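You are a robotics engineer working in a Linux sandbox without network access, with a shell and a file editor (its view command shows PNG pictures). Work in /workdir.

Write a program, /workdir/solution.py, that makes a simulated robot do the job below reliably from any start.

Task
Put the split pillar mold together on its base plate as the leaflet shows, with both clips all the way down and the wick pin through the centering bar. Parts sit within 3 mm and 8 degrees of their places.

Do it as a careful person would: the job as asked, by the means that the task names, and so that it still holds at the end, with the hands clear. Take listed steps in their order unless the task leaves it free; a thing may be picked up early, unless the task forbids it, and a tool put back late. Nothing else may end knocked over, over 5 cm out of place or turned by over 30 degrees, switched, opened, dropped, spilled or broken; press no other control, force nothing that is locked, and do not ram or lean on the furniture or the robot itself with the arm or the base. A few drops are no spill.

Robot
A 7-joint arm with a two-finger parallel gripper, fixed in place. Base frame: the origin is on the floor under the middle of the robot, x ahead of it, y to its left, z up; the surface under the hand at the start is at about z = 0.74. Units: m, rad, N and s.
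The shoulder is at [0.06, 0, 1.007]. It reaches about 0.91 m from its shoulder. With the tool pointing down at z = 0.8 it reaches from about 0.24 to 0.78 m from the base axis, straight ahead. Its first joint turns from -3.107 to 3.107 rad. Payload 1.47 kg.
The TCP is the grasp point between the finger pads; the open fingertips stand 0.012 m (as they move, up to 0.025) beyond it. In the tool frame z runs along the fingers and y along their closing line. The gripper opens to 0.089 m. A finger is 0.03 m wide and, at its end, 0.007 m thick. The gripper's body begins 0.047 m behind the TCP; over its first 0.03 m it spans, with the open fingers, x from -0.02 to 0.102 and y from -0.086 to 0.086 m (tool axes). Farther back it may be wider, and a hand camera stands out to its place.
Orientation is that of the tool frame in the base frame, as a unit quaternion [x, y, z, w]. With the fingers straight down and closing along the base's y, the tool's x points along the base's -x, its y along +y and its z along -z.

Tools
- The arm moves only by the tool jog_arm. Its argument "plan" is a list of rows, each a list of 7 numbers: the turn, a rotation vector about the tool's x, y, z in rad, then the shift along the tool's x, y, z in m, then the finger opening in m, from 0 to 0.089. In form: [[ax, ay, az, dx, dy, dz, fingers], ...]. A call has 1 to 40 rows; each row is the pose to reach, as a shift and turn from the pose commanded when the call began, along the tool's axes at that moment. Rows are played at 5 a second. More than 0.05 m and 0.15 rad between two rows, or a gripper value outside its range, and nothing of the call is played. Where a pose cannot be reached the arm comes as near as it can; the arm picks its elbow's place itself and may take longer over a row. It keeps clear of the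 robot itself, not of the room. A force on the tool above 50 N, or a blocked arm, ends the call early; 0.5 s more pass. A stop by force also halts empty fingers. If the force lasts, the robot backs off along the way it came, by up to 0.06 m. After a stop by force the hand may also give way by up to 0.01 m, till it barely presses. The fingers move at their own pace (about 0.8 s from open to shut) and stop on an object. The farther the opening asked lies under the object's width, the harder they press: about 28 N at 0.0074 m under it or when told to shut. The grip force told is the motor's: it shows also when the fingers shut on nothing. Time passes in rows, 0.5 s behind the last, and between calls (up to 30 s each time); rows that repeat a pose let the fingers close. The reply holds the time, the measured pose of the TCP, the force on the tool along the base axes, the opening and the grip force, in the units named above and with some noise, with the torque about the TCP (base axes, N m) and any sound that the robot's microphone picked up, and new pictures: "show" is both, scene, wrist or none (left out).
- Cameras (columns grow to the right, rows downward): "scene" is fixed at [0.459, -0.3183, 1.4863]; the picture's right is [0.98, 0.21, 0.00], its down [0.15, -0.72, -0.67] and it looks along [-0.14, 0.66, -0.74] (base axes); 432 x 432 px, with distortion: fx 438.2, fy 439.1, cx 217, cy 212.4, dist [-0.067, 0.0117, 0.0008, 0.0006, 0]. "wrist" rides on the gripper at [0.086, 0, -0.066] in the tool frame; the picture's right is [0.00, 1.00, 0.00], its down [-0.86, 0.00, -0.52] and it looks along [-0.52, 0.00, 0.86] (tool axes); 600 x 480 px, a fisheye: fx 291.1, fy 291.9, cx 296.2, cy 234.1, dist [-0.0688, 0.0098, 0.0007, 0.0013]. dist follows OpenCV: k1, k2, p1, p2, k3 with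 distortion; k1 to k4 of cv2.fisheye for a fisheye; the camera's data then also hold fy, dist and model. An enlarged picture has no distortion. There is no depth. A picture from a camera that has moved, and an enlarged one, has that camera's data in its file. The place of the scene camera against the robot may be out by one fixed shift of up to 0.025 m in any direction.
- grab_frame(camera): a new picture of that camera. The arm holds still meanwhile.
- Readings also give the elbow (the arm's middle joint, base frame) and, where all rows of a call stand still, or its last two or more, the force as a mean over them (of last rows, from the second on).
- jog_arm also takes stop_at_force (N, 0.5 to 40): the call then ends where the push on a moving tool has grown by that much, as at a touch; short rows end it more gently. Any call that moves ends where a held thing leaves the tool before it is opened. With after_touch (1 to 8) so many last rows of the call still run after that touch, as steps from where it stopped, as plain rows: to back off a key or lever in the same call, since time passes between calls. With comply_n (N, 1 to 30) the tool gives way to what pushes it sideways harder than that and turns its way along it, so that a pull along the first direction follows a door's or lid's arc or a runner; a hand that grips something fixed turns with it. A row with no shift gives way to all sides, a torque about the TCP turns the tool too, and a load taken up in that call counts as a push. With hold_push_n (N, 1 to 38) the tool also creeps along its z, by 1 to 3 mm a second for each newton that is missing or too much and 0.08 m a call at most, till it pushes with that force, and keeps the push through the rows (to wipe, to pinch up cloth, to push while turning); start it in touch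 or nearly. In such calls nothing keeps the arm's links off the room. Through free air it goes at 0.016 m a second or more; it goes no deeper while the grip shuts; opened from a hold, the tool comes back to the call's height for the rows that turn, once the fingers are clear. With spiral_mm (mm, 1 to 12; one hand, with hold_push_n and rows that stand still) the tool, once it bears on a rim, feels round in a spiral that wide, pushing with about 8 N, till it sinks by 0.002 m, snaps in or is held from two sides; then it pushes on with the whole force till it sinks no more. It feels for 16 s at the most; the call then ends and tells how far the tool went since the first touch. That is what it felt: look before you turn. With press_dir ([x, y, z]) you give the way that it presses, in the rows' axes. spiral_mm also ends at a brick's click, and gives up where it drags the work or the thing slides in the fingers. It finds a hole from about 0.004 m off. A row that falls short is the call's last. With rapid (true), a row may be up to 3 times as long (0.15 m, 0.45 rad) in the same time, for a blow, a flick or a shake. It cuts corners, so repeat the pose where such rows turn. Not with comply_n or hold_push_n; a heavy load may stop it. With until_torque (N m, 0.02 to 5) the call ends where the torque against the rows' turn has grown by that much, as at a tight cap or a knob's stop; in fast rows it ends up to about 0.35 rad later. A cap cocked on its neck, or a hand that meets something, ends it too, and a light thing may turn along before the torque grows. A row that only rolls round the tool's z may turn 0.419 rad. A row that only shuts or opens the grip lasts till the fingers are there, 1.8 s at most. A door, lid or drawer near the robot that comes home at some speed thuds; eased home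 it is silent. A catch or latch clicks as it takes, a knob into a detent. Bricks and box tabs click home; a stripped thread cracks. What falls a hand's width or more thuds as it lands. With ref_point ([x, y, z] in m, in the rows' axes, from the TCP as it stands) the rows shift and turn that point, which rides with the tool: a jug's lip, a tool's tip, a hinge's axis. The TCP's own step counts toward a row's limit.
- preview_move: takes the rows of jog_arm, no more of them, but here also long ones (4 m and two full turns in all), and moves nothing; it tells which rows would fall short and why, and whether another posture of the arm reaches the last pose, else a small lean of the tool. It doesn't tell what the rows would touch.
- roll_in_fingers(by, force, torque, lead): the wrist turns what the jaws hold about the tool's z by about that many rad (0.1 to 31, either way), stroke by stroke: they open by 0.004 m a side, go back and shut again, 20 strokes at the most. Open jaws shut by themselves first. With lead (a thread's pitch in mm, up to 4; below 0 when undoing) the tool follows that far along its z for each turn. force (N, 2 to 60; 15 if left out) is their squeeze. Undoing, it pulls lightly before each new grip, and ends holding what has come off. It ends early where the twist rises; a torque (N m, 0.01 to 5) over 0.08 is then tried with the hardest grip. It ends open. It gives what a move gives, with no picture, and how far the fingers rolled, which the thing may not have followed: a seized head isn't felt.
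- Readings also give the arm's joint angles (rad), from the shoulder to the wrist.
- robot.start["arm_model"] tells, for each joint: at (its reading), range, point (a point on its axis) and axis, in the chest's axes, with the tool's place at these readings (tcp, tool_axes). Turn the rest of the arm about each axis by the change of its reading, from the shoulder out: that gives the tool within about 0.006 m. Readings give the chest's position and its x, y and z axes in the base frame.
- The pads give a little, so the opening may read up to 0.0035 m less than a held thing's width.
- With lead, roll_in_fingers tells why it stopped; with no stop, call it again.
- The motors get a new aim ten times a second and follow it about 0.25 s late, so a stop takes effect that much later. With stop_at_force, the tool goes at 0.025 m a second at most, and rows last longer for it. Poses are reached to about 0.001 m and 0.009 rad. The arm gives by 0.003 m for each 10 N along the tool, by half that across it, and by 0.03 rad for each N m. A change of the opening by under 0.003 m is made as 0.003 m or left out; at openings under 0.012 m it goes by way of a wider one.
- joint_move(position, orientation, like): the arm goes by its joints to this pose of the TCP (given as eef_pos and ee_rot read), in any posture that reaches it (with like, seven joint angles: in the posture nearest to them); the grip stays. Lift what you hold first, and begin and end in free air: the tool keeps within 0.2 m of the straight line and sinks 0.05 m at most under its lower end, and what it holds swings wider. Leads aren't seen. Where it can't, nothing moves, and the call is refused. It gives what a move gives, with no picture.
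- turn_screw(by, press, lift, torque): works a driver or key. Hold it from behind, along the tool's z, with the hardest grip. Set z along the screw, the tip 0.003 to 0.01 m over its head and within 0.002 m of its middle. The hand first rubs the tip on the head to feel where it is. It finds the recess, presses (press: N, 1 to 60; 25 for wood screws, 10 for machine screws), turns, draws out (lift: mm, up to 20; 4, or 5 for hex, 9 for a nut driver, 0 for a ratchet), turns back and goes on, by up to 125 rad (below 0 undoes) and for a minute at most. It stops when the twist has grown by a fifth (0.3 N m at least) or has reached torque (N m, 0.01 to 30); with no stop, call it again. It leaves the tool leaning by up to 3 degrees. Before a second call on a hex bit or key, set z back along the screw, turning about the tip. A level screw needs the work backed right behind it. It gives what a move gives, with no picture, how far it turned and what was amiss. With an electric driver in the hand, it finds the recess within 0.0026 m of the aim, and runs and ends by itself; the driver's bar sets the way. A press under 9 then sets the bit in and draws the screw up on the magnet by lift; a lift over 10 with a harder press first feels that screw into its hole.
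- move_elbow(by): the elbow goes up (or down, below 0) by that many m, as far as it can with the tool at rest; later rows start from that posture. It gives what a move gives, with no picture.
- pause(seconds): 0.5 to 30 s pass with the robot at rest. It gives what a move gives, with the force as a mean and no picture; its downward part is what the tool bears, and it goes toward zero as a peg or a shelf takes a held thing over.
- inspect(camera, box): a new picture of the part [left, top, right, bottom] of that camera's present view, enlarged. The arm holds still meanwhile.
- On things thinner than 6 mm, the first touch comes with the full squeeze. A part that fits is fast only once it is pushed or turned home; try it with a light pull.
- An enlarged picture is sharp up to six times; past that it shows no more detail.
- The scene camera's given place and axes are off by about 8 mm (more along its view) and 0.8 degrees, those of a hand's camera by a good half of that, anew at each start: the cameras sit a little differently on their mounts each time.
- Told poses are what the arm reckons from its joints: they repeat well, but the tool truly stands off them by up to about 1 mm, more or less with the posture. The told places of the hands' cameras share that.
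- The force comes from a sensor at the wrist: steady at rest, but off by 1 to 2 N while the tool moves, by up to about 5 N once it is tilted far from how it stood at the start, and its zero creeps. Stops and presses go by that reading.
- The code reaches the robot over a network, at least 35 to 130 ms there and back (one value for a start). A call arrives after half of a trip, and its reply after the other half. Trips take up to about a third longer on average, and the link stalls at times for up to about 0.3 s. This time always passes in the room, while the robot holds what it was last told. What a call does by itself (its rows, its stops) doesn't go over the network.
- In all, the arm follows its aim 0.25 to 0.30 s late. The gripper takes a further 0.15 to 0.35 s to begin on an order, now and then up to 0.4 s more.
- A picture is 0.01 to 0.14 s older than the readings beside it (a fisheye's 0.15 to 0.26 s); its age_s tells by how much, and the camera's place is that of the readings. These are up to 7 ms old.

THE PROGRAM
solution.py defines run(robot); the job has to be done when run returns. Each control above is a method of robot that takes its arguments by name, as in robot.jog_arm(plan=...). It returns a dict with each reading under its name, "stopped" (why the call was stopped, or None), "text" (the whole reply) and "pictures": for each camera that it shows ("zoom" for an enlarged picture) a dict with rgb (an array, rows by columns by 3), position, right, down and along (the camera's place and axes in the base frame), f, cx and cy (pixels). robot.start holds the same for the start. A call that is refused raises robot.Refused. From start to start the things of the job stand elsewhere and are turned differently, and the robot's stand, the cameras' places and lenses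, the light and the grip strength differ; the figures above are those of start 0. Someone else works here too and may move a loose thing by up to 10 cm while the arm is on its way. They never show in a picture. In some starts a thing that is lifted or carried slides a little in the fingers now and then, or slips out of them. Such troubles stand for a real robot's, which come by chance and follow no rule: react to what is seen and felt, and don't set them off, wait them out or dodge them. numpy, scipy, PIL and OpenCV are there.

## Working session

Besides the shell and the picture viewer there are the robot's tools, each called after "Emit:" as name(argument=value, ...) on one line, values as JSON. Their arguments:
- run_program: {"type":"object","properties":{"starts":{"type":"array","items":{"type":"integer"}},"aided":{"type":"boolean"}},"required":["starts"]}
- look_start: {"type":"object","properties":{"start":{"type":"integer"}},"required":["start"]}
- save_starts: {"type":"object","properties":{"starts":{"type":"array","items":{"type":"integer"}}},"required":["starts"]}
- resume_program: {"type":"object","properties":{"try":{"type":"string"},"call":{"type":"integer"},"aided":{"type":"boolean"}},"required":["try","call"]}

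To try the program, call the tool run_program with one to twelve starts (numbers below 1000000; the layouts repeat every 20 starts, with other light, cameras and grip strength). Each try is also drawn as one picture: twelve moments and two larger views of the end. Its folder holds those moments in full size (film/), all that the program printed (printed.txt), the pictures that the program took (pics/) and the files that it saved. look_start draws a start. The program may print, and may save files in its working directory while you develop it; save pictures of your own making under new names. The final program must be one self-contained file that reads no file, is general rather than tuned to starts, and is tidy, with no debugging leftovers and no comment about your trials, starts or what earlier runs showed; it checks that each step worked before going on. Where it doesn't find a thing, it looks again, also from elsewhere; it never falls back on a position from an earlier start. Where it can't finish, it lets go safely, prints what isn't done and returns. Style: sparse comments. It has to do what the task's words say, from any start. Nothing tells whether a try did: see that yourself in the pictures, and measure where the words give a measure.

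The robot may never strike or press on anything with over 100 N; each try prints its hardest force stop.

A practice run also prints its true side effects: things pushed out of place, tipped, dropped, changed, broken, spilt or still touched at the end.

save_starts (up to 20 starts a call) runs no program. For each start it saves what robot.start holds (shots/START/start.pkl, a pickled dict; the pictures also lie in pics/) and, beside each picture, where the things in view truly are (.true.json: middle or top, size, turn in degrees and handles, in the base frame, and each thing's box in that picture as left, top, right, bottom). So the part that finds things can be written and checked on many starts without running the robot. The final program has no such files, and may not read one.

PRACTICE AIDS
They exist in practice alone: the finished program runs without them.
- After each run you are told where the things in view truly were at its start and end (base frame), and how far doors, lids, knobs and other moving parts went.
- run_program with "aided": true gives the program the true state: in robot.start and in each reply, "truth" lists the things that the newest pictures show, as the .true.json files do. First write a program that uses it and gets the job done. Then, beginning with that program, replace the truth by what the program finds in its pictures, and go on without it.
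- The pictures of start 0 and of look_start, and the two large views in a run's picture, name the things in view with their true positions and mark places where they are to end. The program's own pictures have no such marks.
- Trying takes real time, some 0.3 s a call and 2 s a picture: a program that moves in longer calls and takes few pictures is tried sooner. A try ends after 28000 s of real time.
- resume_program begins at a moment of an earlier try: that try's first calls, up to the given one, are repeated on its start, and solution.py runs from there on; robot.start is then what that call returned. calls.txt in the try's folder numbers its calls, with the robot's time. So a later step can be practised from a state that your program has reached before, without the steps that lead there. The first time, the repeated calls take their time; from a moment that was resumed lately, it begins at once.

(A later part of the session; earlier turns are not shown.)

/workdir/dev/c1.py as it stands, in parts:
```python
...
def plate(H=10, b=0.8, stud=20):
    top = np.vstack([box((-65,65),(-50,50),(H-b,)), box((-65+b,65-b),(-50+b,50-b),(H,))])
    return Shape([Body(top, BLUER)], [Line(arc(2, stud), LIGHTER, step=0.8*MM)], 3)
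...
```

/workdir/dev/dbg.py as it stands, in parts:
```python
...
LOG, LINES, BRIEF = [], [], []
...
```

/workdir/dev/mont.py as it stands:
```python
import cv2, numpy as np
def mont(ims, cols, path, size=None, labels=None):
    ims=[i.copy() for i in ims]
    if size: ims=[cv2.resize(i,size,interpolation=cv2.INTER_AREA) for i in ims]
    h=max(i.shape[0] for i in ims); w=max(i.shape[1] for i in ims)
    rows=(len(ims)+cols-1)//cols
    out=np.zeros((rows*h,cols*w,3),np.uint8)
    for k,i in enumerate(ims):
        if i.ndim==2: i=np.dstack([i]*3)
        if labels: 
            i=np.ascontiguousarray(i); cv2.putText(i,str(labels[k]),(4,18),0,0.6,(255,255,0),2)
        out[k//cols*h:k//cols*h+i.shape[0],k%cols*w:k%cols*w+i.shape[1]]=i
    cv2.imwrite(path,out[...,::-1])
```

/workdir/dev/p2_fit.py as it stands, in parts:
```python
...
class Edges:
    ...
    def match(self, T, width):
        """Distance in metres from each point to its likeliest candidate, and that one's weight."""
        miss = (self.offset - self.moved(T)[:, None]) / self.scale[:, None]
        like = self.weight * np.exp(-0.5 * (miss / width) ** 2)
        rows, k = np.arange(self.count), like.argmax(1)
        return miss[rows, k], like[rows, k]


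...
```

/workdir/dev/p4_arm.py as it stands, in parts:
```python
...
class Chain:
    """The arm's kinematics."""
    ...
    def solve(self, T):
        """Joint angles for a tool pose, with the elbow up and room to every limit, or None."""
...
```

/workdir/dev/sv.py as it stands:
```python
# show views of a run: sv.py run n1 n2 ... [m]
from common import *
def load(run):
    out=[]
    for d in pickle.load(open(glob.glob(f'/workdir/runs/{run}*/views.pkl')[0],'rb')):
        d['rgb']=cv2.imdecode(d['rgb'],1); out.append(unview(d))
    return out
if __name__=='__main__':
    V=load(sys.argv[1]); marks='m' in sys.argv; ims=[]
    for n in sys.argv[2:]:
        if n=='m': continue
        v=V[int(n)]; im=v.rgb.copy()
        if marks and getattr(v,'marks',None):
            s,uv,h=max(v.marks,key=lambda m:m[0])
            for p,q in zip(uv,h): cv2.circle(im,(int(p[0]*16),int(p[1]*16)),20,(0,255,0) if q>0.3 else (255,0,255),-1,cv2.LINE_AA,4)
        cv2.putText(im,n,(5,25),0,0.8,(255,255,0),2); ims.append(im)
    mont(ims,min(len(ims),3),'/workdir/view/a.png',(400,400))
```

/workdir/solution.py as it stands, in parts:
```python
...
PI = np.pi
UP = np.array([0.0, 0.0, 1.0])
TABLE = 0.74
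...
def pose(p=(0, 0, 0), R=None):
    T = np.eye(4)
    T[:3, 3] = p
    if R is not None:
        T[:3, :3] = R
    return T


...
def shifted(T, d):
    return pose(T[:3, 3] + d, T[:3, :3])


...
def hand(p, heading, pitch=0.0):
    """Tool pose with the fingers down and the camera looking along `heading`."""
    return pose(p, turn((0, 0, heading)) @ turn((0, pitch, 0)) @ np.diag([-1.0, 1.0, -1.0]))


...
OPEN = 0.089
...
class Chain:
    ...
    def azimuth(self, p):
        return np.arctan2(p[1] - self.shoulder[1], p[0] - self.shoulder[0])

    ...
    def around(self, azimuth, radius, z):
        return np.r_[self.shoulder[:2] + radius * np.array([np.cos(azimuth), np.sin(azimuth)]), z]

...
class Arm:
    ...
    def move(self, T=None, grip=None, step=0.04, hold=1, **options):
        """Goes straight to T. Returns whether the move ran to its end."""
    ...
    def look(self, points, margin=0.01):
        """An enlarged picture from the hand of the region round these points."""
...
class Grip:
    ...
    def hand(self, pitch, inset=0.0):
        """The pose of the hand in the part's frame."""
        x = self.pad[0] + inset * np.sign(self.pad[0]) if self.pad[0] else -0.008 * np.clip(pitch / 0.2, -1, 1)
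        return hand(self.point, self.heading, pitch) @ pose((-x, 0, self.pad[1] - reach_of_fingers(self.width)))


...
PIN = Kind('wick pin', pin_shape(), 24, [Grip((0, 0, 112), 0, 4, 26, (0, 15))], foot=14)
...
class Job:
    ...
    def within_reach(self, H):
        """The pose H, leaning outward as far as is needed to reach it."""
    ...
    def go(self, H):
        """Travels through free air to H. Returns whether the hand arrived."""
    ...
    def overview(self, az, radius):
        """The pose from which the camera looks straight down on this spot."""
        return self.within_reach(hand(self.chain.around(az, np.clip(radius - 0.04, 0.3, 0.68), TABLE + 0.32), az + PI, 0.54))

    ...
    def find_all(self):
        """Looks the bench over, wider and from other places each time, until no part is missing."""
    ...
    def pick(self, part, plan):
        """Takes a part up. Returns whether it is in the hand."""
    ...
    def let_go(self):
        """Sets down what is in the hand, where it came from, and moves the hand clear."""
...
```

```bash
cd /workdir; ls runs | tail -30; ls runs/022_start20; cat runs/022_start20/trace.txt | tail -70; nproc; free -g
```

```text
011_start16
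011_start17
011_start18
011_start19
012_start12
013_start23
013_start28
013_start29
013_start33
013_start35
013_start37
014_start37
015_start33
016_start37
017_start37
018_start37
019_start8
020_start43
020_start48
020_start49
020_start53
020_start55
020_start57
021_start55
022_start20
022_start21
022_start22
022_start24
022_start25
022_start26
calls.txt
film
film.png
pics
printed.txt
solution.py
trace.txt
views.pkl
  123 see_held True o 0.0040 at [ -0.   -0.  121.7] tilt [-0.1  0. ] bias -0.1 #30 0.65/131
  125 see_held True o 0.0040 at [ -0.2  -0.  121.9] tilt [-0.  0.] bias -0.8 #31 0.60/131
  125 see base plate True [394.1 379.4 740. ] 32.8 #32 0.78/142 0.78/142
  126 move False z 0.8822 F [-0.3, -0.4, 0.7] o 0.0040 stopped in row 13: the force on the tool changed by as much as was ask 
  121 insert wick pin short -0.7
  134 see base plate True [394.1 379.1 740. ] 32.8 #33 0.76/144 0.76/144
  133 inspect_seat wick pin [ 0.7  0.   1.8  0.4  0.  -0. ] #34 0.69/162 0.68/162
  121 place ok
  134 choose ---- half cost 1.2 lean 0.0
  143 see half True [558.5 178.8 740. ] 87.2 #35 0.73/235 0.73/235
  145 see half True [558.6 178.9 740. ] 87.2 #36 0.71/235 0.71/235
  146 move True z 0.8512 F [-0.2, -0.3, -0.1] o 0.0619  
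  150 see_held True o 0.0490 at [-11.8   0.1 111.5] tilt [0.3 0.1] bias -0.7 #37 0.71/188
  156 see_held True o 0.0490 at [-12.1   0.  111.5] tilt [0.4 0.1] bias -0.2 #38 0.69/188
  158 see_held True o 0.0490 at [-12.    0.  111.5] tilt [0.4 0.1] bias 0.1 #39 0.58/188
  158 see base plate True [394.  378.8 740. ] 32.8 #40 0.80/104 0.80/104
  159 move False z 0.8645 F [0.2, -0.2, 0.5] o 0.0490 stopped in row 18: the force on the tool changed by as much as was ask 
  154 insert half short -0.1
  168 see base plate True [393.7 379.3 740. ] 32.8 #41 0.66/142 0.66/142
  167 inspect_seat half [ 0.2  0.2  0.9 -0.2 -0.   0. ] #42 0.49/233 0.50/233
  154 place ok
  168 choose ---- half cost 1.3 lean 0.0
  173 see half True [234.7 445.6 740. ] -23.1 #43 0.72/235 0.72/235
  174 see half True [234.5 445.5 740. ] -23.1 #44 0.69/236 0.69/235
  176 move True z 0.8513 F [-0.2, -0.2, 0.1] o 0.0619  
  179 see_held True o 0.0490 at [-15.4  -0.1 111.5] tilt [0.  0.2] bias -0.9 #45 0.70/189
  186 see_held True o 0.0490 at [-15.4  -0.  111.4] tilt [0.  0.1] bias -0.1 #46 0.63/188
  188 see_held True o 0.0475 at [-11.6   1.  107. ] tilt [-2.3 -0.4] bias 1.4 #47 0.45/186 0.39/183 0.20/187 0.12/175 0.09/185 0.07/168
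  188 see base plate True [394.2 379.  740. ] 32.9 #48 0.82/100 0.82/100
  188 see_held True o 0.0475 at [-11.7   1.1 107.1] tilt [-2.3 -0.4] bias 1.1 #49 0.44/184 0.44/185 0.21/185 0.28/175 0.16/182 0.09/167
  190 see_held True o 0.0475 at [-10.7   0.1 107. ] tilt [-3.2  0.1] bias 5.8 #50 0.64/189
  190 see base plate True [394.1 379.2 740. ] 32.9 #51 0.83/102 0.83/102
  191 move False z 0.9643 F [-0.2, -0.6, 0.1] o 0.0475 stopped in row 5: the force on the tool changed by as much as was aske 
  193 see_held True o 0.0475 at [-10.7   0.3 107.3] tilt [-3.4 -0.1] bias 5.5 #52 0.63/190
  194 see_held True o 0.0475 at [-11.    0.3 107.7] tilt [-3.4 -0.1] bias 5.0 #53 0.63/190
  194 see base plate True [394.3 379.4 740. ] 32.9 #54 0.80/111 0.80/111
  196 move True z 0.8826 F [0.0, -0.5, -1.1] o 0.0475  
  203 move False z 0.8646 F [-0.1, -0.8, 0.2] o 0.0475 stopped in row 12: the force on the tool changed by as much as was ask 
  211 see_held True o 0.0475 at [ -8.2   0.4 107.8] tilt [-5.3 -0.1] bias 4.8 #55 0.64/193
  212 see_held True o 0.0475 at [ -8.5   0.3 108.1] tilt [-5.3 -0.1] bias 4.4 #56 0.64/193
  212 see base plate True [394.1 379.3 740. ] 32.9 #57 0.80/110 0.80/110
  214 move True z 0.8823 F [-0.3, -0.6, -1.4] o 0.0475  
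  221 move False z 0.8757 F [0.0, -0.7, -1.2] o 0.0475 stopped in row 5: the force on the tool changed by as much as was aske 
  227 see_held True o 0.0475 at [ -4.8   0.5 107.9] tilt [-7.7 -0.2] bias 4.3 #58 0.63/196
  229 see_held True o 0.0475 at [ -5.    0.5 108.2] tilt [-7.7 -0.2] bias 4.0 #59 0.63/198
  229 see base plate True [394.3 379.3 740. ] 32.8 #60 0.82/110 0.82/110
  230 move True z 0.8833 F [0.1, -0.5, -1.5] o 0.0475  
  237 move False z 0.8751 F [-0.1, -0.8, -1.3] o 0.0475 stopped in row 6: the force on the tool changed by as much as was aske 
  244 see_held True o 0.0475 at [ -3.3   1.2 108. ] tilt [-8.9 -0.6] bias 3.9 #61 0.63/197
  245 see_held True o 0.0475 at [ -3.4   1.2 108.2] tilt [-8.9 -0.7] bias 3.6 #62 0.63/198
  245 see base plate True [393.8 379.  740. ] 32.9 #63 0.81/110 0.81/110
  246 move True z 0.8831 F [0.1, -0.4, -1.6] o 0.0475  
  254 move False z 0.8623 F [0.1, -0.5, -0.4] o 0.0475 stopped in row 13: the force on the tool changed by as much as was ask 
  262 see_held True o 0.0475 at [ -0.6   0.8 107.8] tilt [-10.8  -0.4] bias 3.7 #64 0.65/205
  263 see_held True o 0.0475 at [ -0.8   0.8 108. ] tilt [-10.7  -0.4] bias 3.3 #65 0.64/205
  263 see base plate True [394. 379. 740.] 32.8 #66 0.82/110 0.82/110
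  265 move True z 0.8812 F [0.1, -0.3, -1.7] o 0.0475  
  272 move False z 0.8742 F [-0.1, -0.8, -1.7] o 0.0475 stopped in row 6: the force on the tool changed by as much as was aske 
  278 see_held True o 0.0475 at [  1.3   1.5 107.6] tilt [-12.2  -0.8] bias 3.3 #67 0.63/209
  280 see_held True o 0.0475 at [  1.2   1.5 107.8] tilt [-12.2  -0.8] bias 3.1 #68 0.63/209
  280 see base plate True [394.2 379.4 740. ] 32.8 #69 0.80/110 0.80/110
  281 move True z 0.8820 F [0.1, -0.9, -1.4] o 0.0475  
  288 move False z 0.8735 F [-0.1, -0.6, -1.7] o 0.0475 stopped in row 7: the force on the tool changed by as much as was aske 
  295 see_held True o 0.0475 at [  7.    2.2 106.3] tilt [-16.   -1.3] bias 3.3 #70 0.62/210
  296 see_held True o 0.0475 at [  7.1   2.2 106.4] tilt [-16.1  -1.3] bias 3.3 #71 0.64/210
  296 see base plate True [394.3 379.  740. ] 32.8 #72 0.81/110 0.81/110
  297 move True z 0.8799 F [-0.1, -0.8, -2.1] o 0.0475  
  305 move False z 0.8597 F [-0.4, -0.9, -0.7] o 0.0475 stopped in row 13: the force on the tool changed by as much as was ask 
  317 move True z 0.8741 F [-1.0, -0.6, -0.6] o 0.0475  
  324 move False z 0.8463 F [-0.8, 0.0, 0.5] o 0.0475 stopped in row 12: the force on the tool changed by as much as was ask 
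2
               total        used        free      shared  buff/cache   available
Mem:               3           0           3           0           0           3
Swap:              0           0           0
```

View /workdir/start0/pics/000_scene.png

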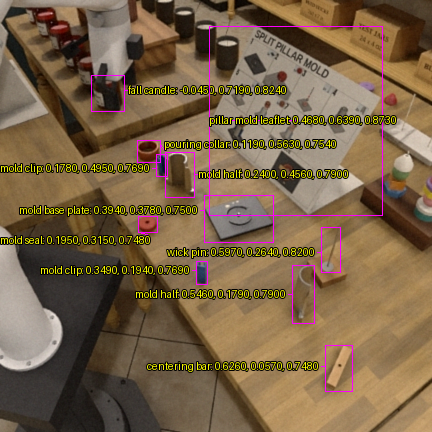

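```bash
cd /workdir/dev; python3 sv.py 022_start20 45 46 47 50 55 70 m; cp ../view/a.png ../view/b.png; python3 sv.py 022_start25 40 41 42 43 44 45 m; grep -n "half\|NOT" ../runs/022_start25/trace.txt | head -30; tail -25 ../runs/022_start26/trace.txt
```

```text
5:   39 detect half [441.1  92.9 740. ] -62.0
6:   39 detect half [ 629.7 -304.   740. ] 99.2
40:  130 choose ---- half cost 1.2 lean 0.0
41:  136 see half True [ 630.5 -304.8  740. ] 99.1 #35 0.70/235 0.70/235
42:  138 see half True [ 630.2 -304.3  740. ] 99.1 #36 0.66/236 0.66/236
49:  147 insert half short 0.0
51:  161 inspect_seat half [-0.8  0.5  0.4  0.3 -0.   0.1] #42 0.52/236 0.52/236
53:  162 choose ---- half cost 1.2 lean 0.0
54:  168 see half True [440.8  92.5 740. ] -62.2 #43 0.68/235 0.68/235
55:  170 see half True [441.1  92.6 740. ] -62.2 #44 0.66/237 0.66/237
60:  182 see_held NOT HELD half o 0.0380 at [-12.5  -0.3 108.8] tilt [-2. -0.] bias 3.7 #46 0.65/194
62:  192 detect half None
63:  212 detect half None
76:  237 detect half None
77:  267 detect half None
jump refused it found no way there; nothing moved [1.665, -0.202, 0.122, 1.958, 0.028, 1.384, -0.03] [ 2.  -0.4  0.   2.4  0.   0.6 -0. ]
  232 travel TRAVEL FAILED [-147.4  410.7 1060. ] -63.2 None
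  248 detect half None
jump refused it found no way there; nothing moved [1.845, -0.754, 0.038, 2.615, 0.04, 0.742, -0.028] [ 2.2 -0.8  0.   2.6  0.   0.7 -0. ]
  267 travel TRAVEL FAILED [-160.1  309.9 1060. ] -54.6 None
jump refused it found no way there; nothing moved [1.848, -0.204, 0.101, 1.962, 0.024, 1.379, -0.024] [ 2.2 -0.8  0.   2.6  0.   0.7 -0. ]
  269 travel TRAVEL FAILED [-160.1  309.9 1060. ] -54.6 None
jump refused it found no way there; nothing moved [1.848, -0.204, 0.101, 1.962, 0.024, 1.379, -0.024] [ 2.5 -0.8  0.   2.6  0.   0.7 -0. ]
  269 travel TRAVEL FAILED [-241.8  231.  1060. ] -37.4 None
jump refused it found no way there; nothing moved [1.848, -0.204, 0.101, 1.962, 0.024, 1.379, -0.024] [ 2.1 -0.2  0.   2.   0.   1.4 -0. ]
  269 travel TRAVEL FAILED [-169.2  352.1 1070. ] 0.0 None
jump refused it found no way there; nothing moved [1.848, -0.204, 0.101, 1.962, 0.024, 1.379, -0.024] [ 2.5 -0.8  0.   2.6  0.   0.7 -0. ]
  269 travel TRAVEL FAILED [-241.8  231.  1060. ] -37.4 None
  269 detect half None
jump refused it found no way there; nothing moved [1.848, -0.204, 0.101, 1.962, 0.024, 1.379, -0.024] [ 2.3 -0.1  0.   2.1  0.   0.6 -0. ]
  269 travel TRAVEL FAILED [-328.9  403.  1060. ] -46.0 None
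jump refused it found no way there; nothing moved [1.848, -0.204, 0.101, 1.962, 0.024, 1.379, -0.024] [ 2.1 -0.2  0.   2.   0.   1.4 -0. ]
  269 travel TRAVEL FAILED [-161.2  357.1 1070. ] 0.0 None
jump refused it found no way there; nothing moved [1.848, -0.204, 0.101, 1.962, 0.024, 1.379, -0.024] [ 2.3 -0.1  0.   2.1  0.   0.6 -0. ]
  269 travel TRAVEL FAILED [-328.9  403.  1060. ] -46.0 None
jump refused it found no way there; nothing moved [1.848, -0.204, 0.101, 1.962, 0.024, 1.379, -0.024] [ 2.  -0.1  0.   2.1  0.   0.6 -0. ]
  269 travel TRAVEL FAILED [-192.5  500.  1060. ] -63.2 None
jump refused it found no way there; nothing moved [1.84, -0.206, 0.096, 1.963, 0.023, 1.379, -0.021] [ 2.  -0.1  0.   2.1  0.   0.6 -0. ]
  271 travel TRAVEL FAILED [-192.5  500.  1060. ] -63.2 None
  296 detect half None
```

View /workdir/view/b.png

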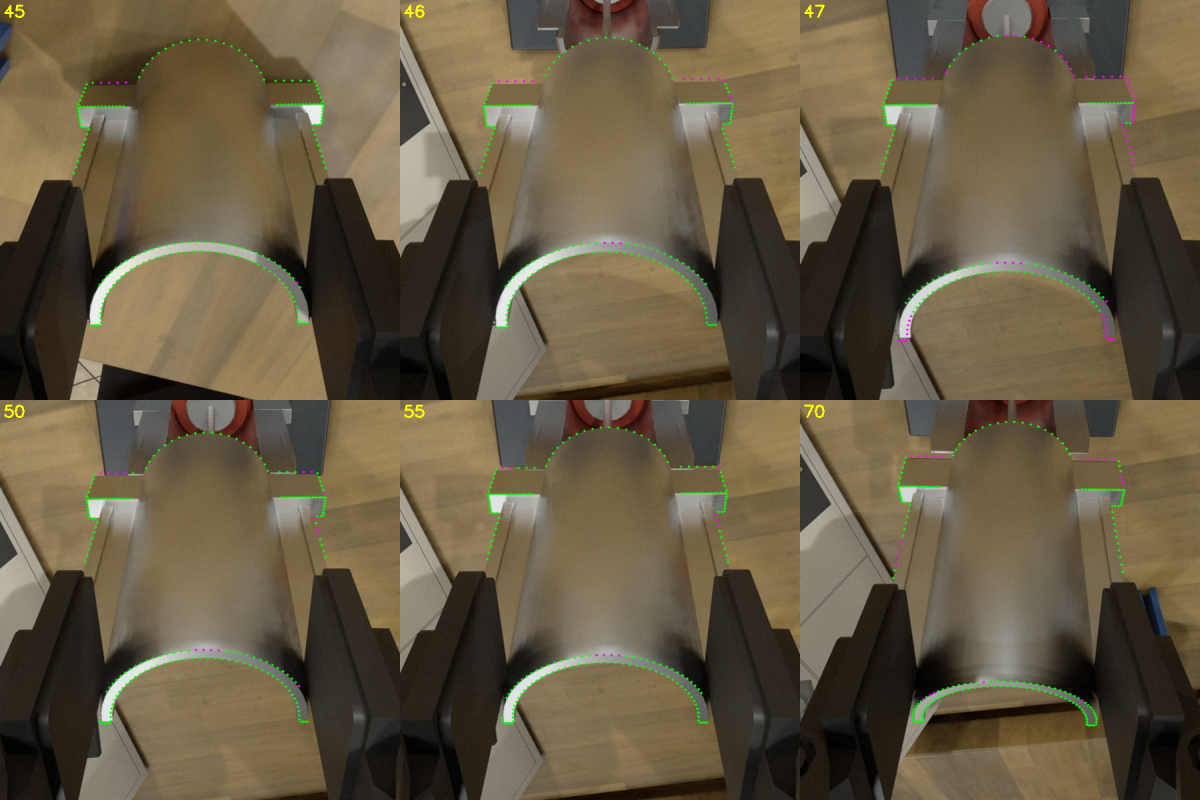

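```bash
cd /workdir/runs; python3 - <<'E'
import glob,re,numpy as np
for f in sorted(glob.glob('0[12]*/trace.txt')):
    kind=None; first=None; out=[]
    for l in open(f):
        m=re.search(r'choose ---- (.*) cost',l)
        if m: kind=m.group(1); first=None
        m=re.match(r'\s*(\d+) see_held (.*) o (\S+) at \[(.*?)\] tilt \[(.*?)\]',l)
        if m:
            t=int(m.group(1)); o=float(m.group(3)); p=np.array(m.group(4).split(),float); tl=np.array(m.group(5).split(),float)
            if first is None: first=(t,o,p,tl); last=first; continue
            if m.group(2)!='True' or np.abs(p-last[2]).max()>1.8 or abs(o-last[1])>0.0005 or np.abs(tl-last[3]).max()>2:
                out.append(f'   {kind} +{t-first[0]}s {m.group(2)} o {last[1]}->{o} dp {(p-last[2]).round(1)} dtilt {(tl-last[3]).round(1)}')
            last=(t,o,p,tl)
    print(f); print('\n'.join(out[:4])) if out else None
E
head -5 022_start24/calls.txt; sed -n 52,62p 022_start25/trace.txt
```

```text
012_start12/trace.txt
   wick pin +6s True o 0.0041->0.0041 dp [-1.6 -0.1  2.6] dtilt [0.7 0. ]
   wick pin +8s True o 0.0041->0.0041 dp [ 1.7 -0.1 -3. ] dtilt [-0.2  0.1]
013_start23/trace.txt
   seal +4s NOT HELD seal o 0.0392->0.0 dp [0. 0. 0.] dtilt [0. 0.]
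013_start28/trace.txt
013_start29/trace.txt
013_start33/trace.txt
013_start35/trace.txt
   seal +5s NOT HELD seal o 0.0392->0.0 dp [0. 0. 0.] dtilt [0. 0.]
013_start37/trace.txt
020_start43/trace.txt
020_start48/trace.txt
   wick pin +5s True o 0.004->0.004 dp [-1.4 -0.1  2.2] dtilt [1.  0.1]
020_start49/trace.txt
   wick pin +5s True o 0.004->0.004 dp [-4.   0.1  6.5] dtilt [-0.7 -0.1]
   half +26s True o 0.0488->0.0488 dp [2. 0. 0.] dtilt [-1.2  0.1]
   half +61s True o 0.0488->0.0488 dp [ 2.9  0.  -0.1] dtilt [-1.8  0. ]
020_start53/trace.txt
   collar +11s NOT HELD collar o 0.058->0.058 dp [0. 0. 0.] dtilt [0. 0.]
020_start55/trace.txt
020_start57/trace.txt
   wick pin +8s True o 0.0038->0.0038 dp [ 1.1  0.  -2.4] dtilt [-0.5  0.1]
022_start20/trace.txt
   half +9s True o 0.049->0.0475 dp [ 3.8  1.  -4.4] dtilt [-2.3 -0.5]
   half +32s True o 0.0475->0.0475 dp [2.8 0.1 0.1] dtilt [-1.9  0. ]
   half +48s True o 0.0475->0.0475 dp [ 3.7  0.2 -0.2] dtilt [-2.4 -0.1]
   half +83s True o 0.0475->0.0475 dp [ 2.8 -0.4 -0.4] dtilt [-1.9  0.3]
022_start21/trace.txt
022_start22/trace.txt
022_start24/trace.txt
   clip +7s True o 0.0177->0.0177 dp [-0.2 -0.2  2.2] dtilt [0.2 0.1]
   collar +12s NOT HELD collar o 0.0572->0.0 dp [0. 0. 0.] dtilt [0. 0.]
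022_start25/trace.txt
   wick pin +7s True o 0.0039->0.0039 dp [ 0.6  0.  15.6] dtilt [-0.2  0. ]
   half +6s True o 0.0489->0.0481 dp [ 2.8 -0.2 -2.6] dtilt [-1.8 -0. ]
   half +8s NOT HELD half o 0.0481->0.038 dp [0. 0. 0.] dtilt [0. 0.]
022_start26/trace.txt
   half +11s True o 0.0488->0.0488 dp [-1.8  0.1  1.8] dtilt [1.1 0. ]
   half +14s True o 0.0488->0.0488 dp [ 2.   0.  -2.1] dtilt [-1.1  0.1]
1 2.4 s joint_move
2 4.4 s joint_move
3 6.5 s joint_move
4 7.5 s jog_arm
5 7.6 s inspect
  147 place ok
  162 choose ---- half cost 1.2 lean 0.0
  168 see half True [440.8  92.5 740. ] -62.2 #43 0.68/235 0.68/235
  170 see half True [441.1  92.6 740. ] -62.2 #44 0.66/237 0.66/237
  171 move True z 0.8514 F [0.3, -0.3, -0.1] o 0.0619  
  174 see_held True o 0.0489 at [-15.3  -0.1 111.4] tilt [-0.2  0. ] bias -0.7 #45 0.63/192
  180 see_held True o 0.0481 at [-12.5  -0.3 108.8] tilt [-2. -0.] bias 3.7 #46 0.65/194
  180 move False z 0.9715 F [0.3, -0.4, -0.3] o 0.0380 stopped in row 5: the held thing left the tool; the commanded pose is  
  182 see_held NOT HELD half o 0.0380 at [-12.5  -0.3 108.8] tilt [-2. -0.] bias 3.7 #46 0.65/194
  178 insert lost
  192 detect half None
```

```bash
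cd /workdir/dev; cat > t_lay.py <<'E'


def _run(robot):
    job = Job(robot); arm = job.arm
    job.find_all()
    rng = np.random.default_rng(int(abs(job.plate.pose[0, 3]) * 1e4))
    seats = [s for st in job.steps for s in st]
    spots = []
    for part, seat in zip(job.parts, seats):
        try:
            plan = job.plan(part, seat)
            p = part.pose[:3, 3].copy()
            if plan is None or not job.pick(part, plan): continue
            az = job.chain.azimuth(p); r = np.clip(job.chain.radius(p), 0.45, 0.7)
            if part.kind is PIN: az += 0.2
            H = hand(job.chain.around(az, r - part.kind.height / 2, TABLE + 0.24), az + PI, 1.5)
            if not job.go(H):
                print('no go', part.kind.name); job.let_go(); continue
            arm.move(shifted(arm.aim, -UP * 0.15), step=0.02)
            arm.move(grip=OPEN, hold=5); job.held = None
            arm.move(shifted(arm.aim, UP * 0.15))
            spots.append((part.kind.name, job.chain.around(az, r, TABLE)))
        except GiveUp as e: print(e)
    for name, spot in spots:
        az, radius = job.chain.azimuth(spot), job.chain.radius(spot)
        n0 = len(LOG)
        for side in (-0.04, 0.04):
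            if job.go(job.overview(az + side / radius, radius)):
                arm.move(); arm.look(spot, 0.2)
        for h, pitch in ((0, -0.3), (2.1, 0), (-2.1, 0)):
            H = hand(spot + UP * 0.02, az + PI + h, pitch) @ pose((0, 0, -0.17))
            if job.go(job.within_reach(H)):
                arm.move(); arm.look(spot, 0.07)
        print(name, spot.round(3).tolist(), n0, len(LOG))
E
cat p[0-9]_*.py dbg.py t_lay.py > ../solution.py; python3 -m py_compile ../solution.py
```

```text
(no output)
```

Emit:
run_program(starts=[0,12], aided=true)

```text
start 0: the program ran to its end; ended at 424 s after 268 calls; force stops 0; side effects: none; picture: runs/023_start0/film.png
truly, at the start (base frame, m): mold base plate middle [0.394, 0.378, 0.75], turned -147.0 degrees; mold seal middle [0.195, 0.315, 0.748], turned -1.0 degrees; wick pin middle [0.597, 0.264, 0.82], turned -56.0 degrees; mold half middle [0.24, 0.456, 0.79], turned -23.0 degrees; mold half middle [0.546, 0.179, 0.79], turned 87.0 degrees; mold clip middle [0.349, 0.194, 0.769], turned -90.0 degrees; mold clip middle [0.178, 0.495, 0.769], turned 143.0 degrees; pouring collar middle [0.119, 0.563, 0.754], turned 176.0 degrees; centering bar middle [0.626, 0.057, 0.748], turned -110.0 degrees; fall candle middle [-0.045, 0.719, 0.824], turned -41.0 degrees; pillar mold leaflet middle [0.468, 0.639, 0.873], turned -44.0 degrees
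truly, at the end (base frame, m): mold base plate middle [0.394, 0.378, 0.75], turned -147.0 degrees; mold seal middle [0.195, 0.315, 0.748], turned -1.0 degrees; wick pin middle [0.497, 0.337, 0.748], turned 145.0 degrees; mold half middle [0.24, 0.456, 0.79], turned -23.0 degrees; mold half middle [0.547, 0.176, 0.752], turned -108.0 degrees; mold clip middle [0.35, 0.195, 0.769], turned -91.0 degrees; mold clip middle [0.177, 0.496, 0.769], turned 143.0 degrees; pouring collar middle [0.127, 0.506, 0.754], turned 87.0 degrees; centering bar middle [0.627, 0.057, 0.748], turned -111.0 degrees; fall candle middle [-0.045, 0.719, 0.824], turned -41.0 degrees; pillar mold leaflet middle [0.468, 0.639, 0.873], turned -44.0 degrees; fall candle middle [-0.139, 0.825, 0.824], turned -38.0 degrees
no go seal
no go half
no go clip
no go clip
no go centering bar
wick pin [0.534, 0.365, 0.74] 43 48
half [0.558, 0.178, 0.74] 48 53
collar [0.118, 0.563, 0.74] 53 58
STOP 110s  the arm was blocked; the command; TRAVEL FAILED; TRAVEL FAILED; TRAVEL FAILED; TRAVEL FAILED | real 333 s

start 12: the program ran to its end; ended at 421 s after 274 calls; force stops 0; side effects: none; picture: runs/023_start12/film.png
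truly, at the start (base frame, m): mold base plate middle [0.412, -0.076, 0.75], turned -21.0 degrees; mold seal middle [0.398, 0.127, 0.748], turned -65.0 degrees; wick pin middle [0.6, -0.229, 0.82], turned -86.0 degrees; mold half middle [0.553, 0.158, 0.79], turned -73.0 degrees; mold half middle [0.527, -0.214, 0.79], turned 85.0 degrees; mold clip middle [0.525, -0.117, 0.769], turned -67.0 degrees; mold clip middle [0.475, 0.137, 0.769], turned 80.0 degrees; pouring collar middle [0.579, 0.335, 0.754], turned 173.0 degrees; centering bar middle [0.599, -0.023, 0.748], turned -53.0 degrees; wick pin holder middle [0.6, -0.229, 0.751], turned -86.0 degrees
truly, at the end (base frame, m): 
no go seal
no go half
no go clip
no go clip
wick pin [0.634, -0.117, 0.74] 43 48
half [0.539, -0.215, 0.74] 48 53
collar [0.578, 0.335, 0.74] 53 58
centering bar [0.598, -0.022, 0.74] 58 63
 | real 309 s
```

```bash
cd /workdir/dev; grep -n -B3 -A6 "blocked" ../runs/023_start0/trace.txt | cut -c1-220; python3 - <<'E'
from common import *
s=pickle.load(open('/workdir/shots/0/start.pkl','rb')); c=Chain(s)
print(np.array(s['arm_model']['range'])); print(c.points); print(c.axes); print(c.tool)
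for z in (0.77,0.87):
  for dh in (0,0.8,1.57,2.3,3.0):
    print('z',z,'dh',dh)
    for r in (0.3,0.4,0.5,0.6,0.7):
        print('  r',r,''.join('%5s'%(('%.1f'%q[2]) if (q:=c.solve(hand(c.around(0,r,z),PI+dh,p))) is not None else '.') for p in (-1,-.7,-.45,0,.45,.8,1.15,1.35,1.57)))
E
python3 sv.py 023_start12 43 45 46 48 50 51 53 55 56 58 60 61
```

```text
19-   93 move True z 0.8759 F [0.6, 0.0, -0.2] o 0.0259  
20-   98 see_held True o 0.0041 at [  0.5  -0.2 122. ] tilt [-0.2 -0.2] bias -0.4 #24 0.70/130
21-jump refused it found no way there; nothing moved [0.485, 0.003, 0.035, 2.089, 0.0, 0.55, 1.084] [ 0.6 -0.   0.   2.6  0.  -0.4  0.5]
22:  108 move False z 0.8332 F [1.1, -1.2, -1.1] o 0.0041 stopped in row 9: the arm was blocked; the commanded pose is now the m 
23-jump refused it found no way there; nothing moved [1.803, 1.185, -1.382, 2.615, -0.045, -1.405, 1.147] [ 2.4  0.7 -1.7  2.5  0.3 -0.  -0.5]
24-  123 see half True [558.4 178.4 740. ] 87.1 #25 0.71/233 0.71/233
25-  125 see half True [558.3 178.2 740. ] 87.0 #26 0.69/235 0.69/235
26-  126 move True z 0.8510 F [0.2, -0.2, -0.2] o 0.0622  
27-  130 see_held True o 0.0488 at [-11.5   0.3 111.5] tilt [-0.1 -0.4] bias -1.2 #27 0.75/187
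28-  158 see half True [233.7 445.6 740. ] -23.1 #28 0.68/233 0.68/233
[[-3.054  3.054]
 [-2.025  2.059]
 [-3.054  3.054]
 [-0.052  3.159]
 [-3.054  3.054]
 [-1.658  3.107]
 [-3.054  3.054]]
[[ 0.06  -0.     1.007]
 [ 0.06  -0.     1.007]
 [ 0.052 -0.042  1.297]
 [ 0.06   0.009  1.304]
 [ 0.119  0.352  1.261]
 [ 0.119  0.352  1.261]
 [ 0.132  0.427  1.165]]
[[ 0.     0.     1.   ]
 [-0.981  0.193  0.   ]
 [-0.028 -0.144  0.989]
 [-0.986  0.168 -0.004]
 [ 0.159  0.928 -0.338]
 [-0.986  0.169  0.001]
 [-0.001  0.001 -1.   ]]
[[-1.    -0.002 -0.001  0.132]
 [-0.002  1.     0.001  0.428]
 [ 0.001  0.001 -1.     1.015]
 [ 0.     0.     0.     1.   ]]
z 0.77 dh 0
  r 0.3  -0.0 -0.0 -0.0  0.0  1.6    .    .  0.3  0.2
  r 0.4  -0.0 -0.0 -0.0 -0.0 -0.0 -0.0  1.0  0.7  0.6
  r 0.5     .  0.0 -0.0 -0.0 -0.0 -0.0 -0.0  0.8  0.8
  r 0.6     .    .  0.0 -0.0 -0.0 -0.0 -0.0  0.0  0.6
  r 0.7     .    .    .  0.0 -0.0 -0.0 -0.0  0.0  0.0
z 0.77 dh 0.8
  r 0.3  -0.1 -0.1 -0.0 -0.0 -1.3 -1.7 -1.2 -1.1 -0.9
  r 0.4  -0.2 -0.1 -0.1  0.0  0.2  0.1 -0.6 -0.9 -0.9
  r 0.5  -0.2 -0.2 -0.1  0.0  0.8  0.3  0.4 -0.1 -0.5
  r 0.6     .    . -0.1  0.0  0.5  1.0  1.2  1.2  0.3
  r 0.7     .    .    .  0.0  0.3  0.8  1.1  1.3  1.3
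z 0.77 dh 1.57
  r 0.3  -0.2 -0.1  0.0 -0.0 -0.0  0.1  0.3  0.4  0.4
  r 0.4  -0.4 -0.3 -0.2  0.0  0.2  0.3  0.4  0.5  0.6
  r 0.5  -0.5 -0.4 -0.3  0.0  0.3  0.4  0.5  0.6  0.6
  r 0.6  -0.5 -0.4 -0.3  0.0  0.3  0.4  0.6  0.6  0.7
  r 0.7     . -0.3 -0.2  0.0  0.2    .    .    .    .
z 0.77 dh 2.3
  r 0.3  -0.0  0.0  1.3 -0.0  0.1  0.1  0.2  0.2  0.2
  r 0.4  -0.1 -0.1 -0.2  0.0  0.1  0.2  0.2  0.2  0.3
  r 0.5  -0.3 -0.4 -0.8  0.0  0.2  0.2  0.3    .    .
  r 0.6  -1.1 -0.9 -0.5  0.0  0.2    .    .    .    .
  r 0.7  -1.0 -0.6 -0.3  0.0    .    .    .    .    .
z 0.77 dh 3.0
  r 0.3     .    .  1.5 -0.4  0.8  0.5  0.4  0.3  0.3
  r 0.4   2.0  1.7 -0.5  0.3  0.4  0.4  0.3  0.3    .
  r 0.5   0.2 -0.3 -0.3  0.2  0.3  0.4    .    .    .
  r 0.6  -0.3 -0.3 -0.1  0.2  0.4    .    .    .    .
  r 0.7  -0.3 -0.2 -0.1  0.2    .    .    .    .    .
z 0.87 dh 0
  r 0.3  -0.0 -0.0 -0.0  0.0 -0.9 -0.7    .    .    .
  r 0.4  -0.0 -0.0 -0.0 -0.0  0.0  0.0 -0.0    .  0.9
  r 0.5     .  0.0 -0.0 -0.0 -0.0 -0.0 -0.0    .  1.0
  r 0.6     .    .    . -0.0 -0.0 -0.0 -0.0 -0.0  0.6
  r 0.7     .    .    .  0.0 -0.0 -0.0 -0.0 -0.0  0.0
z 0.87 dh 0.8
  r 0.3  -0.1 -0.0  0.0 -0.0 -0.4 -0.5 -1.1 -1.7  0.9
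  r 0.4  -0.1 -0.1 -0.0 -0.0 -0.2 -0.2 -0.0  0.1 -0.9
  r 0.5  -0.2 -0.1 -0.1  0.0  0.1  0.1  0.1  0.2  0.4
  r 0.6     .    . -0.1  0.0  0.3  0.6  0.4  0.5  1.4
  r 0.7     .    .    .  0.0  0.3  0.7  1.2  1.3  1.4
z 0.87 dh 1.57
  r 0.3  -0.0  0.1  0.2 -0.0 -0.2 -0.1  0.1  0.1  0.2
  r 0.4  -0.1 -0.0  0.0 -0.0 -0.0  0.1  0.2  0.3  0.4
  r 0.5  -0.3 -0.2 -0.1  0.0  0.1  0.3  0.4  0.5  0.6
  r 0.6  -0.4 -0.3 -0.2  0.0  0.2  0.4  0.5  0.6  0.7
  r 0.7     . -0.3 -0.2  0.0  0.2  0.4    .    .    .
z 0.87 dh 2.3
  r 0.3   1.0  0.6  0.3 -0.0 -0.0  0.0  0.1  0.1  0.1
  r 0.4   0.1  0.2  0.2 -0.0  0.0  0.1  0.2  0.2  0.3
  r 0.5  -0.1 -0.1 -0.1  0.0  0.1  0.2  0.3  0.4    .
  r 0.6  -0.5 -0.5 -0.3  0.0  0.1    .    .    .    .
  r 0.7  -1.0 -0.5 -0.3  0.0    .    .    .    .    .
z 0.87 dh 3.0
  r 0.3     . -0.1 -0.7 -0.2 -1.2  0.8  0.5  0.4  0.3
  r 0.4   1.5  0.7  0.2 -0.8  0.7  0.4  0.3  0.2  0.1
  r 0.5   1.4  0.2 -0.0  0.4  0.4  0.3    .    .    .
  r 0.6  -0.5 -0.4 -0.1  0.3  0.5    .    .    .    .
  r 0.7  -0.4 -0.2 -0.0  0.3    .    .    .    .    .
```

View /workdir/view/a.png

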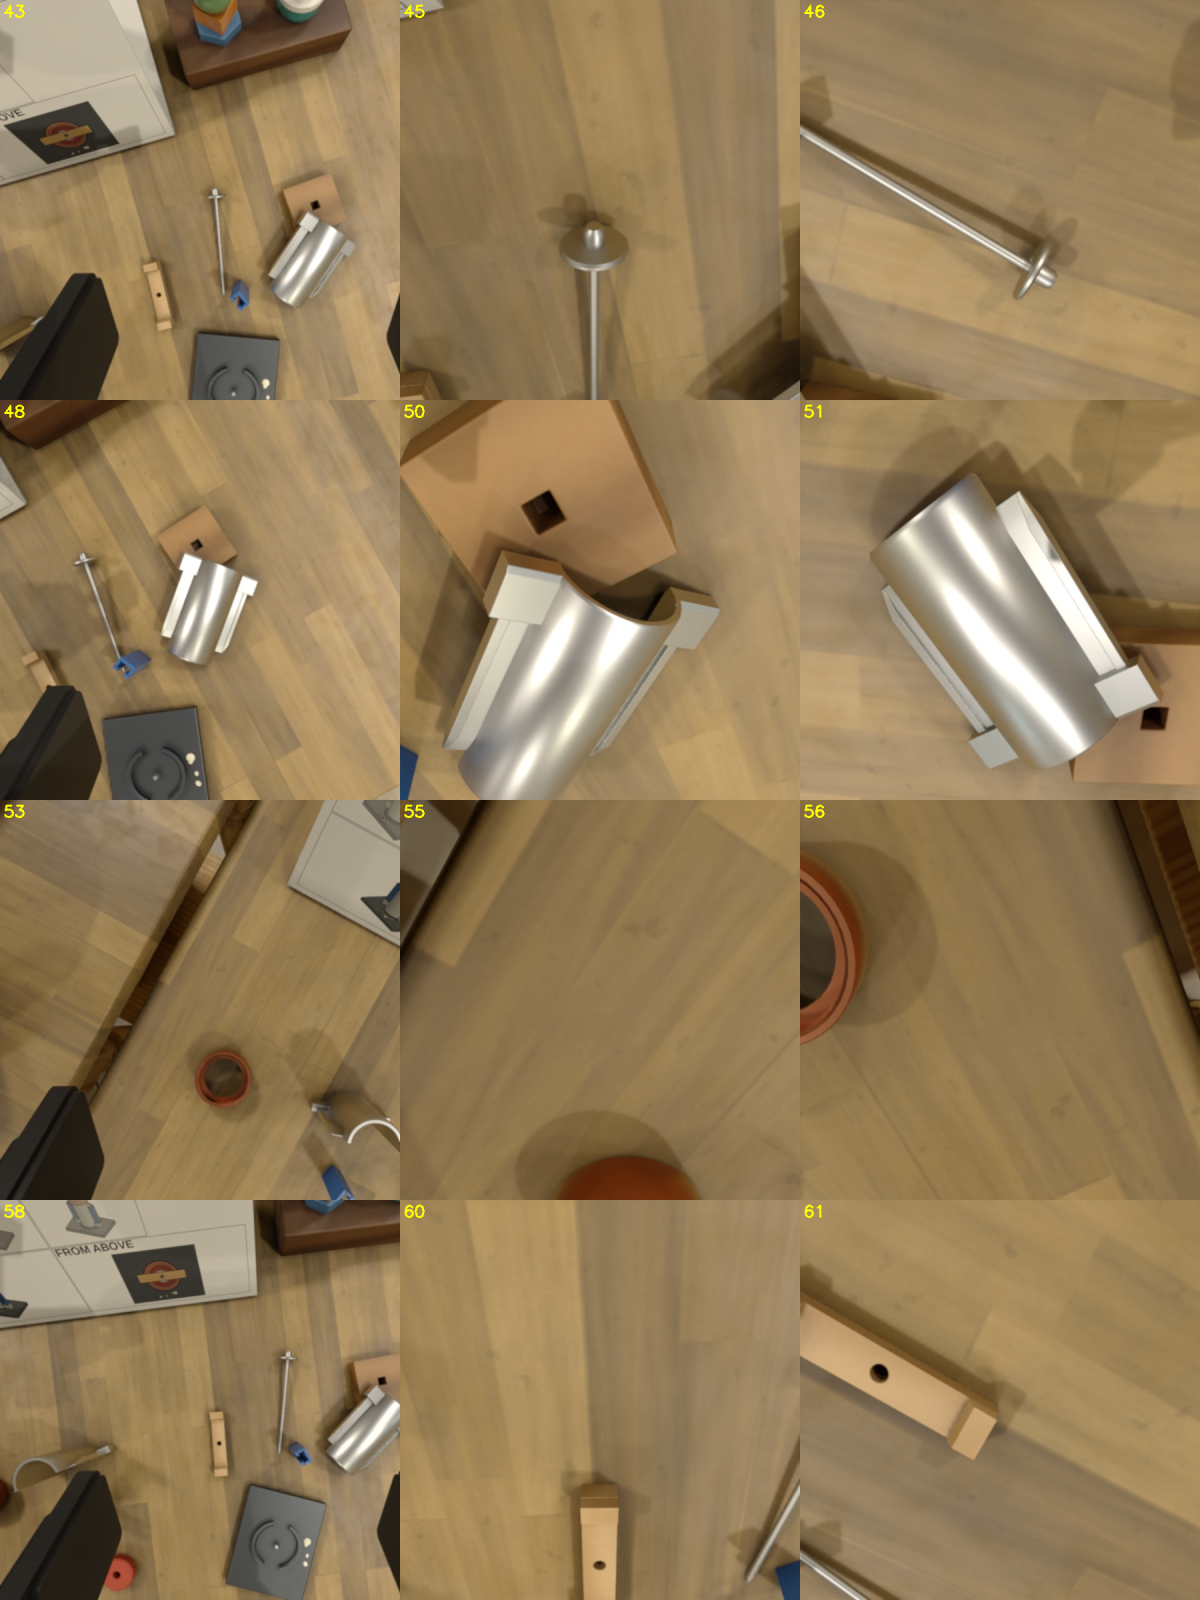

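```bash
cd /workdir/dev; grep -n " see \(seal\|collar\|clip\|centering\)" ../runs/022_start21/trace.txt | cut -c1-100; python3 - <<'E'
from sv import *
V=load('022_start21'); W=load('023_start0'); X=load('023_start12')
import re
ns=[int(re.search(r'#(\d+)',l).group(1)) for l in open('../runs/022_start21/trace.txt') if re.search(r' see (seal|collar|clip|centering)',l)]
ims=[V[n].rgb for n in ns[0::2]]+[W[n].rgb for n in (50,51,55,56,57)]+[X[54].rgb,X[57].rgb]
mont(ims,4,'/workdir/view/a.png',(380,380))
E
```

```text
12:   50 see seal True [269.9 424.4 740. ] 4.9 #19 0.79/98 0.79/98
13:   52 see seal True [270.3 424.3 740. ] -6.6 #20 0.75/98 0.74/98
68:  203 see clip True [255.  541.5 740. ] 137.6 #51 0.82/199 0.82/199
69:  205 see clip True [255.3 541.1 740. ] 137.8 #52 0.78/199 0.78/199
85:  243 see clip True [353.9 163.1 740. ] -24.7 #62 0.82/199 0.82/199
86:  245 see clip True [353.5 163.3 740. ] -24.9 #63 0.78/199 0.78/199
106:  294 see collar True [217.6 611.3 740. ] -7.7 #76 0.63/164 0.63/164
107:  295 see collar True [217.4 611.5 740. ] -9.6 #77 0.63/164 0.63/165
119:  323 see centering bar True [530.6 111.  740. ] 172.9 #84 0.80/126 0.80/126
120:  325 see centering bar True [530.4 111.1 740. ] 173.1 #85 0.75/127 0.75/127
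```

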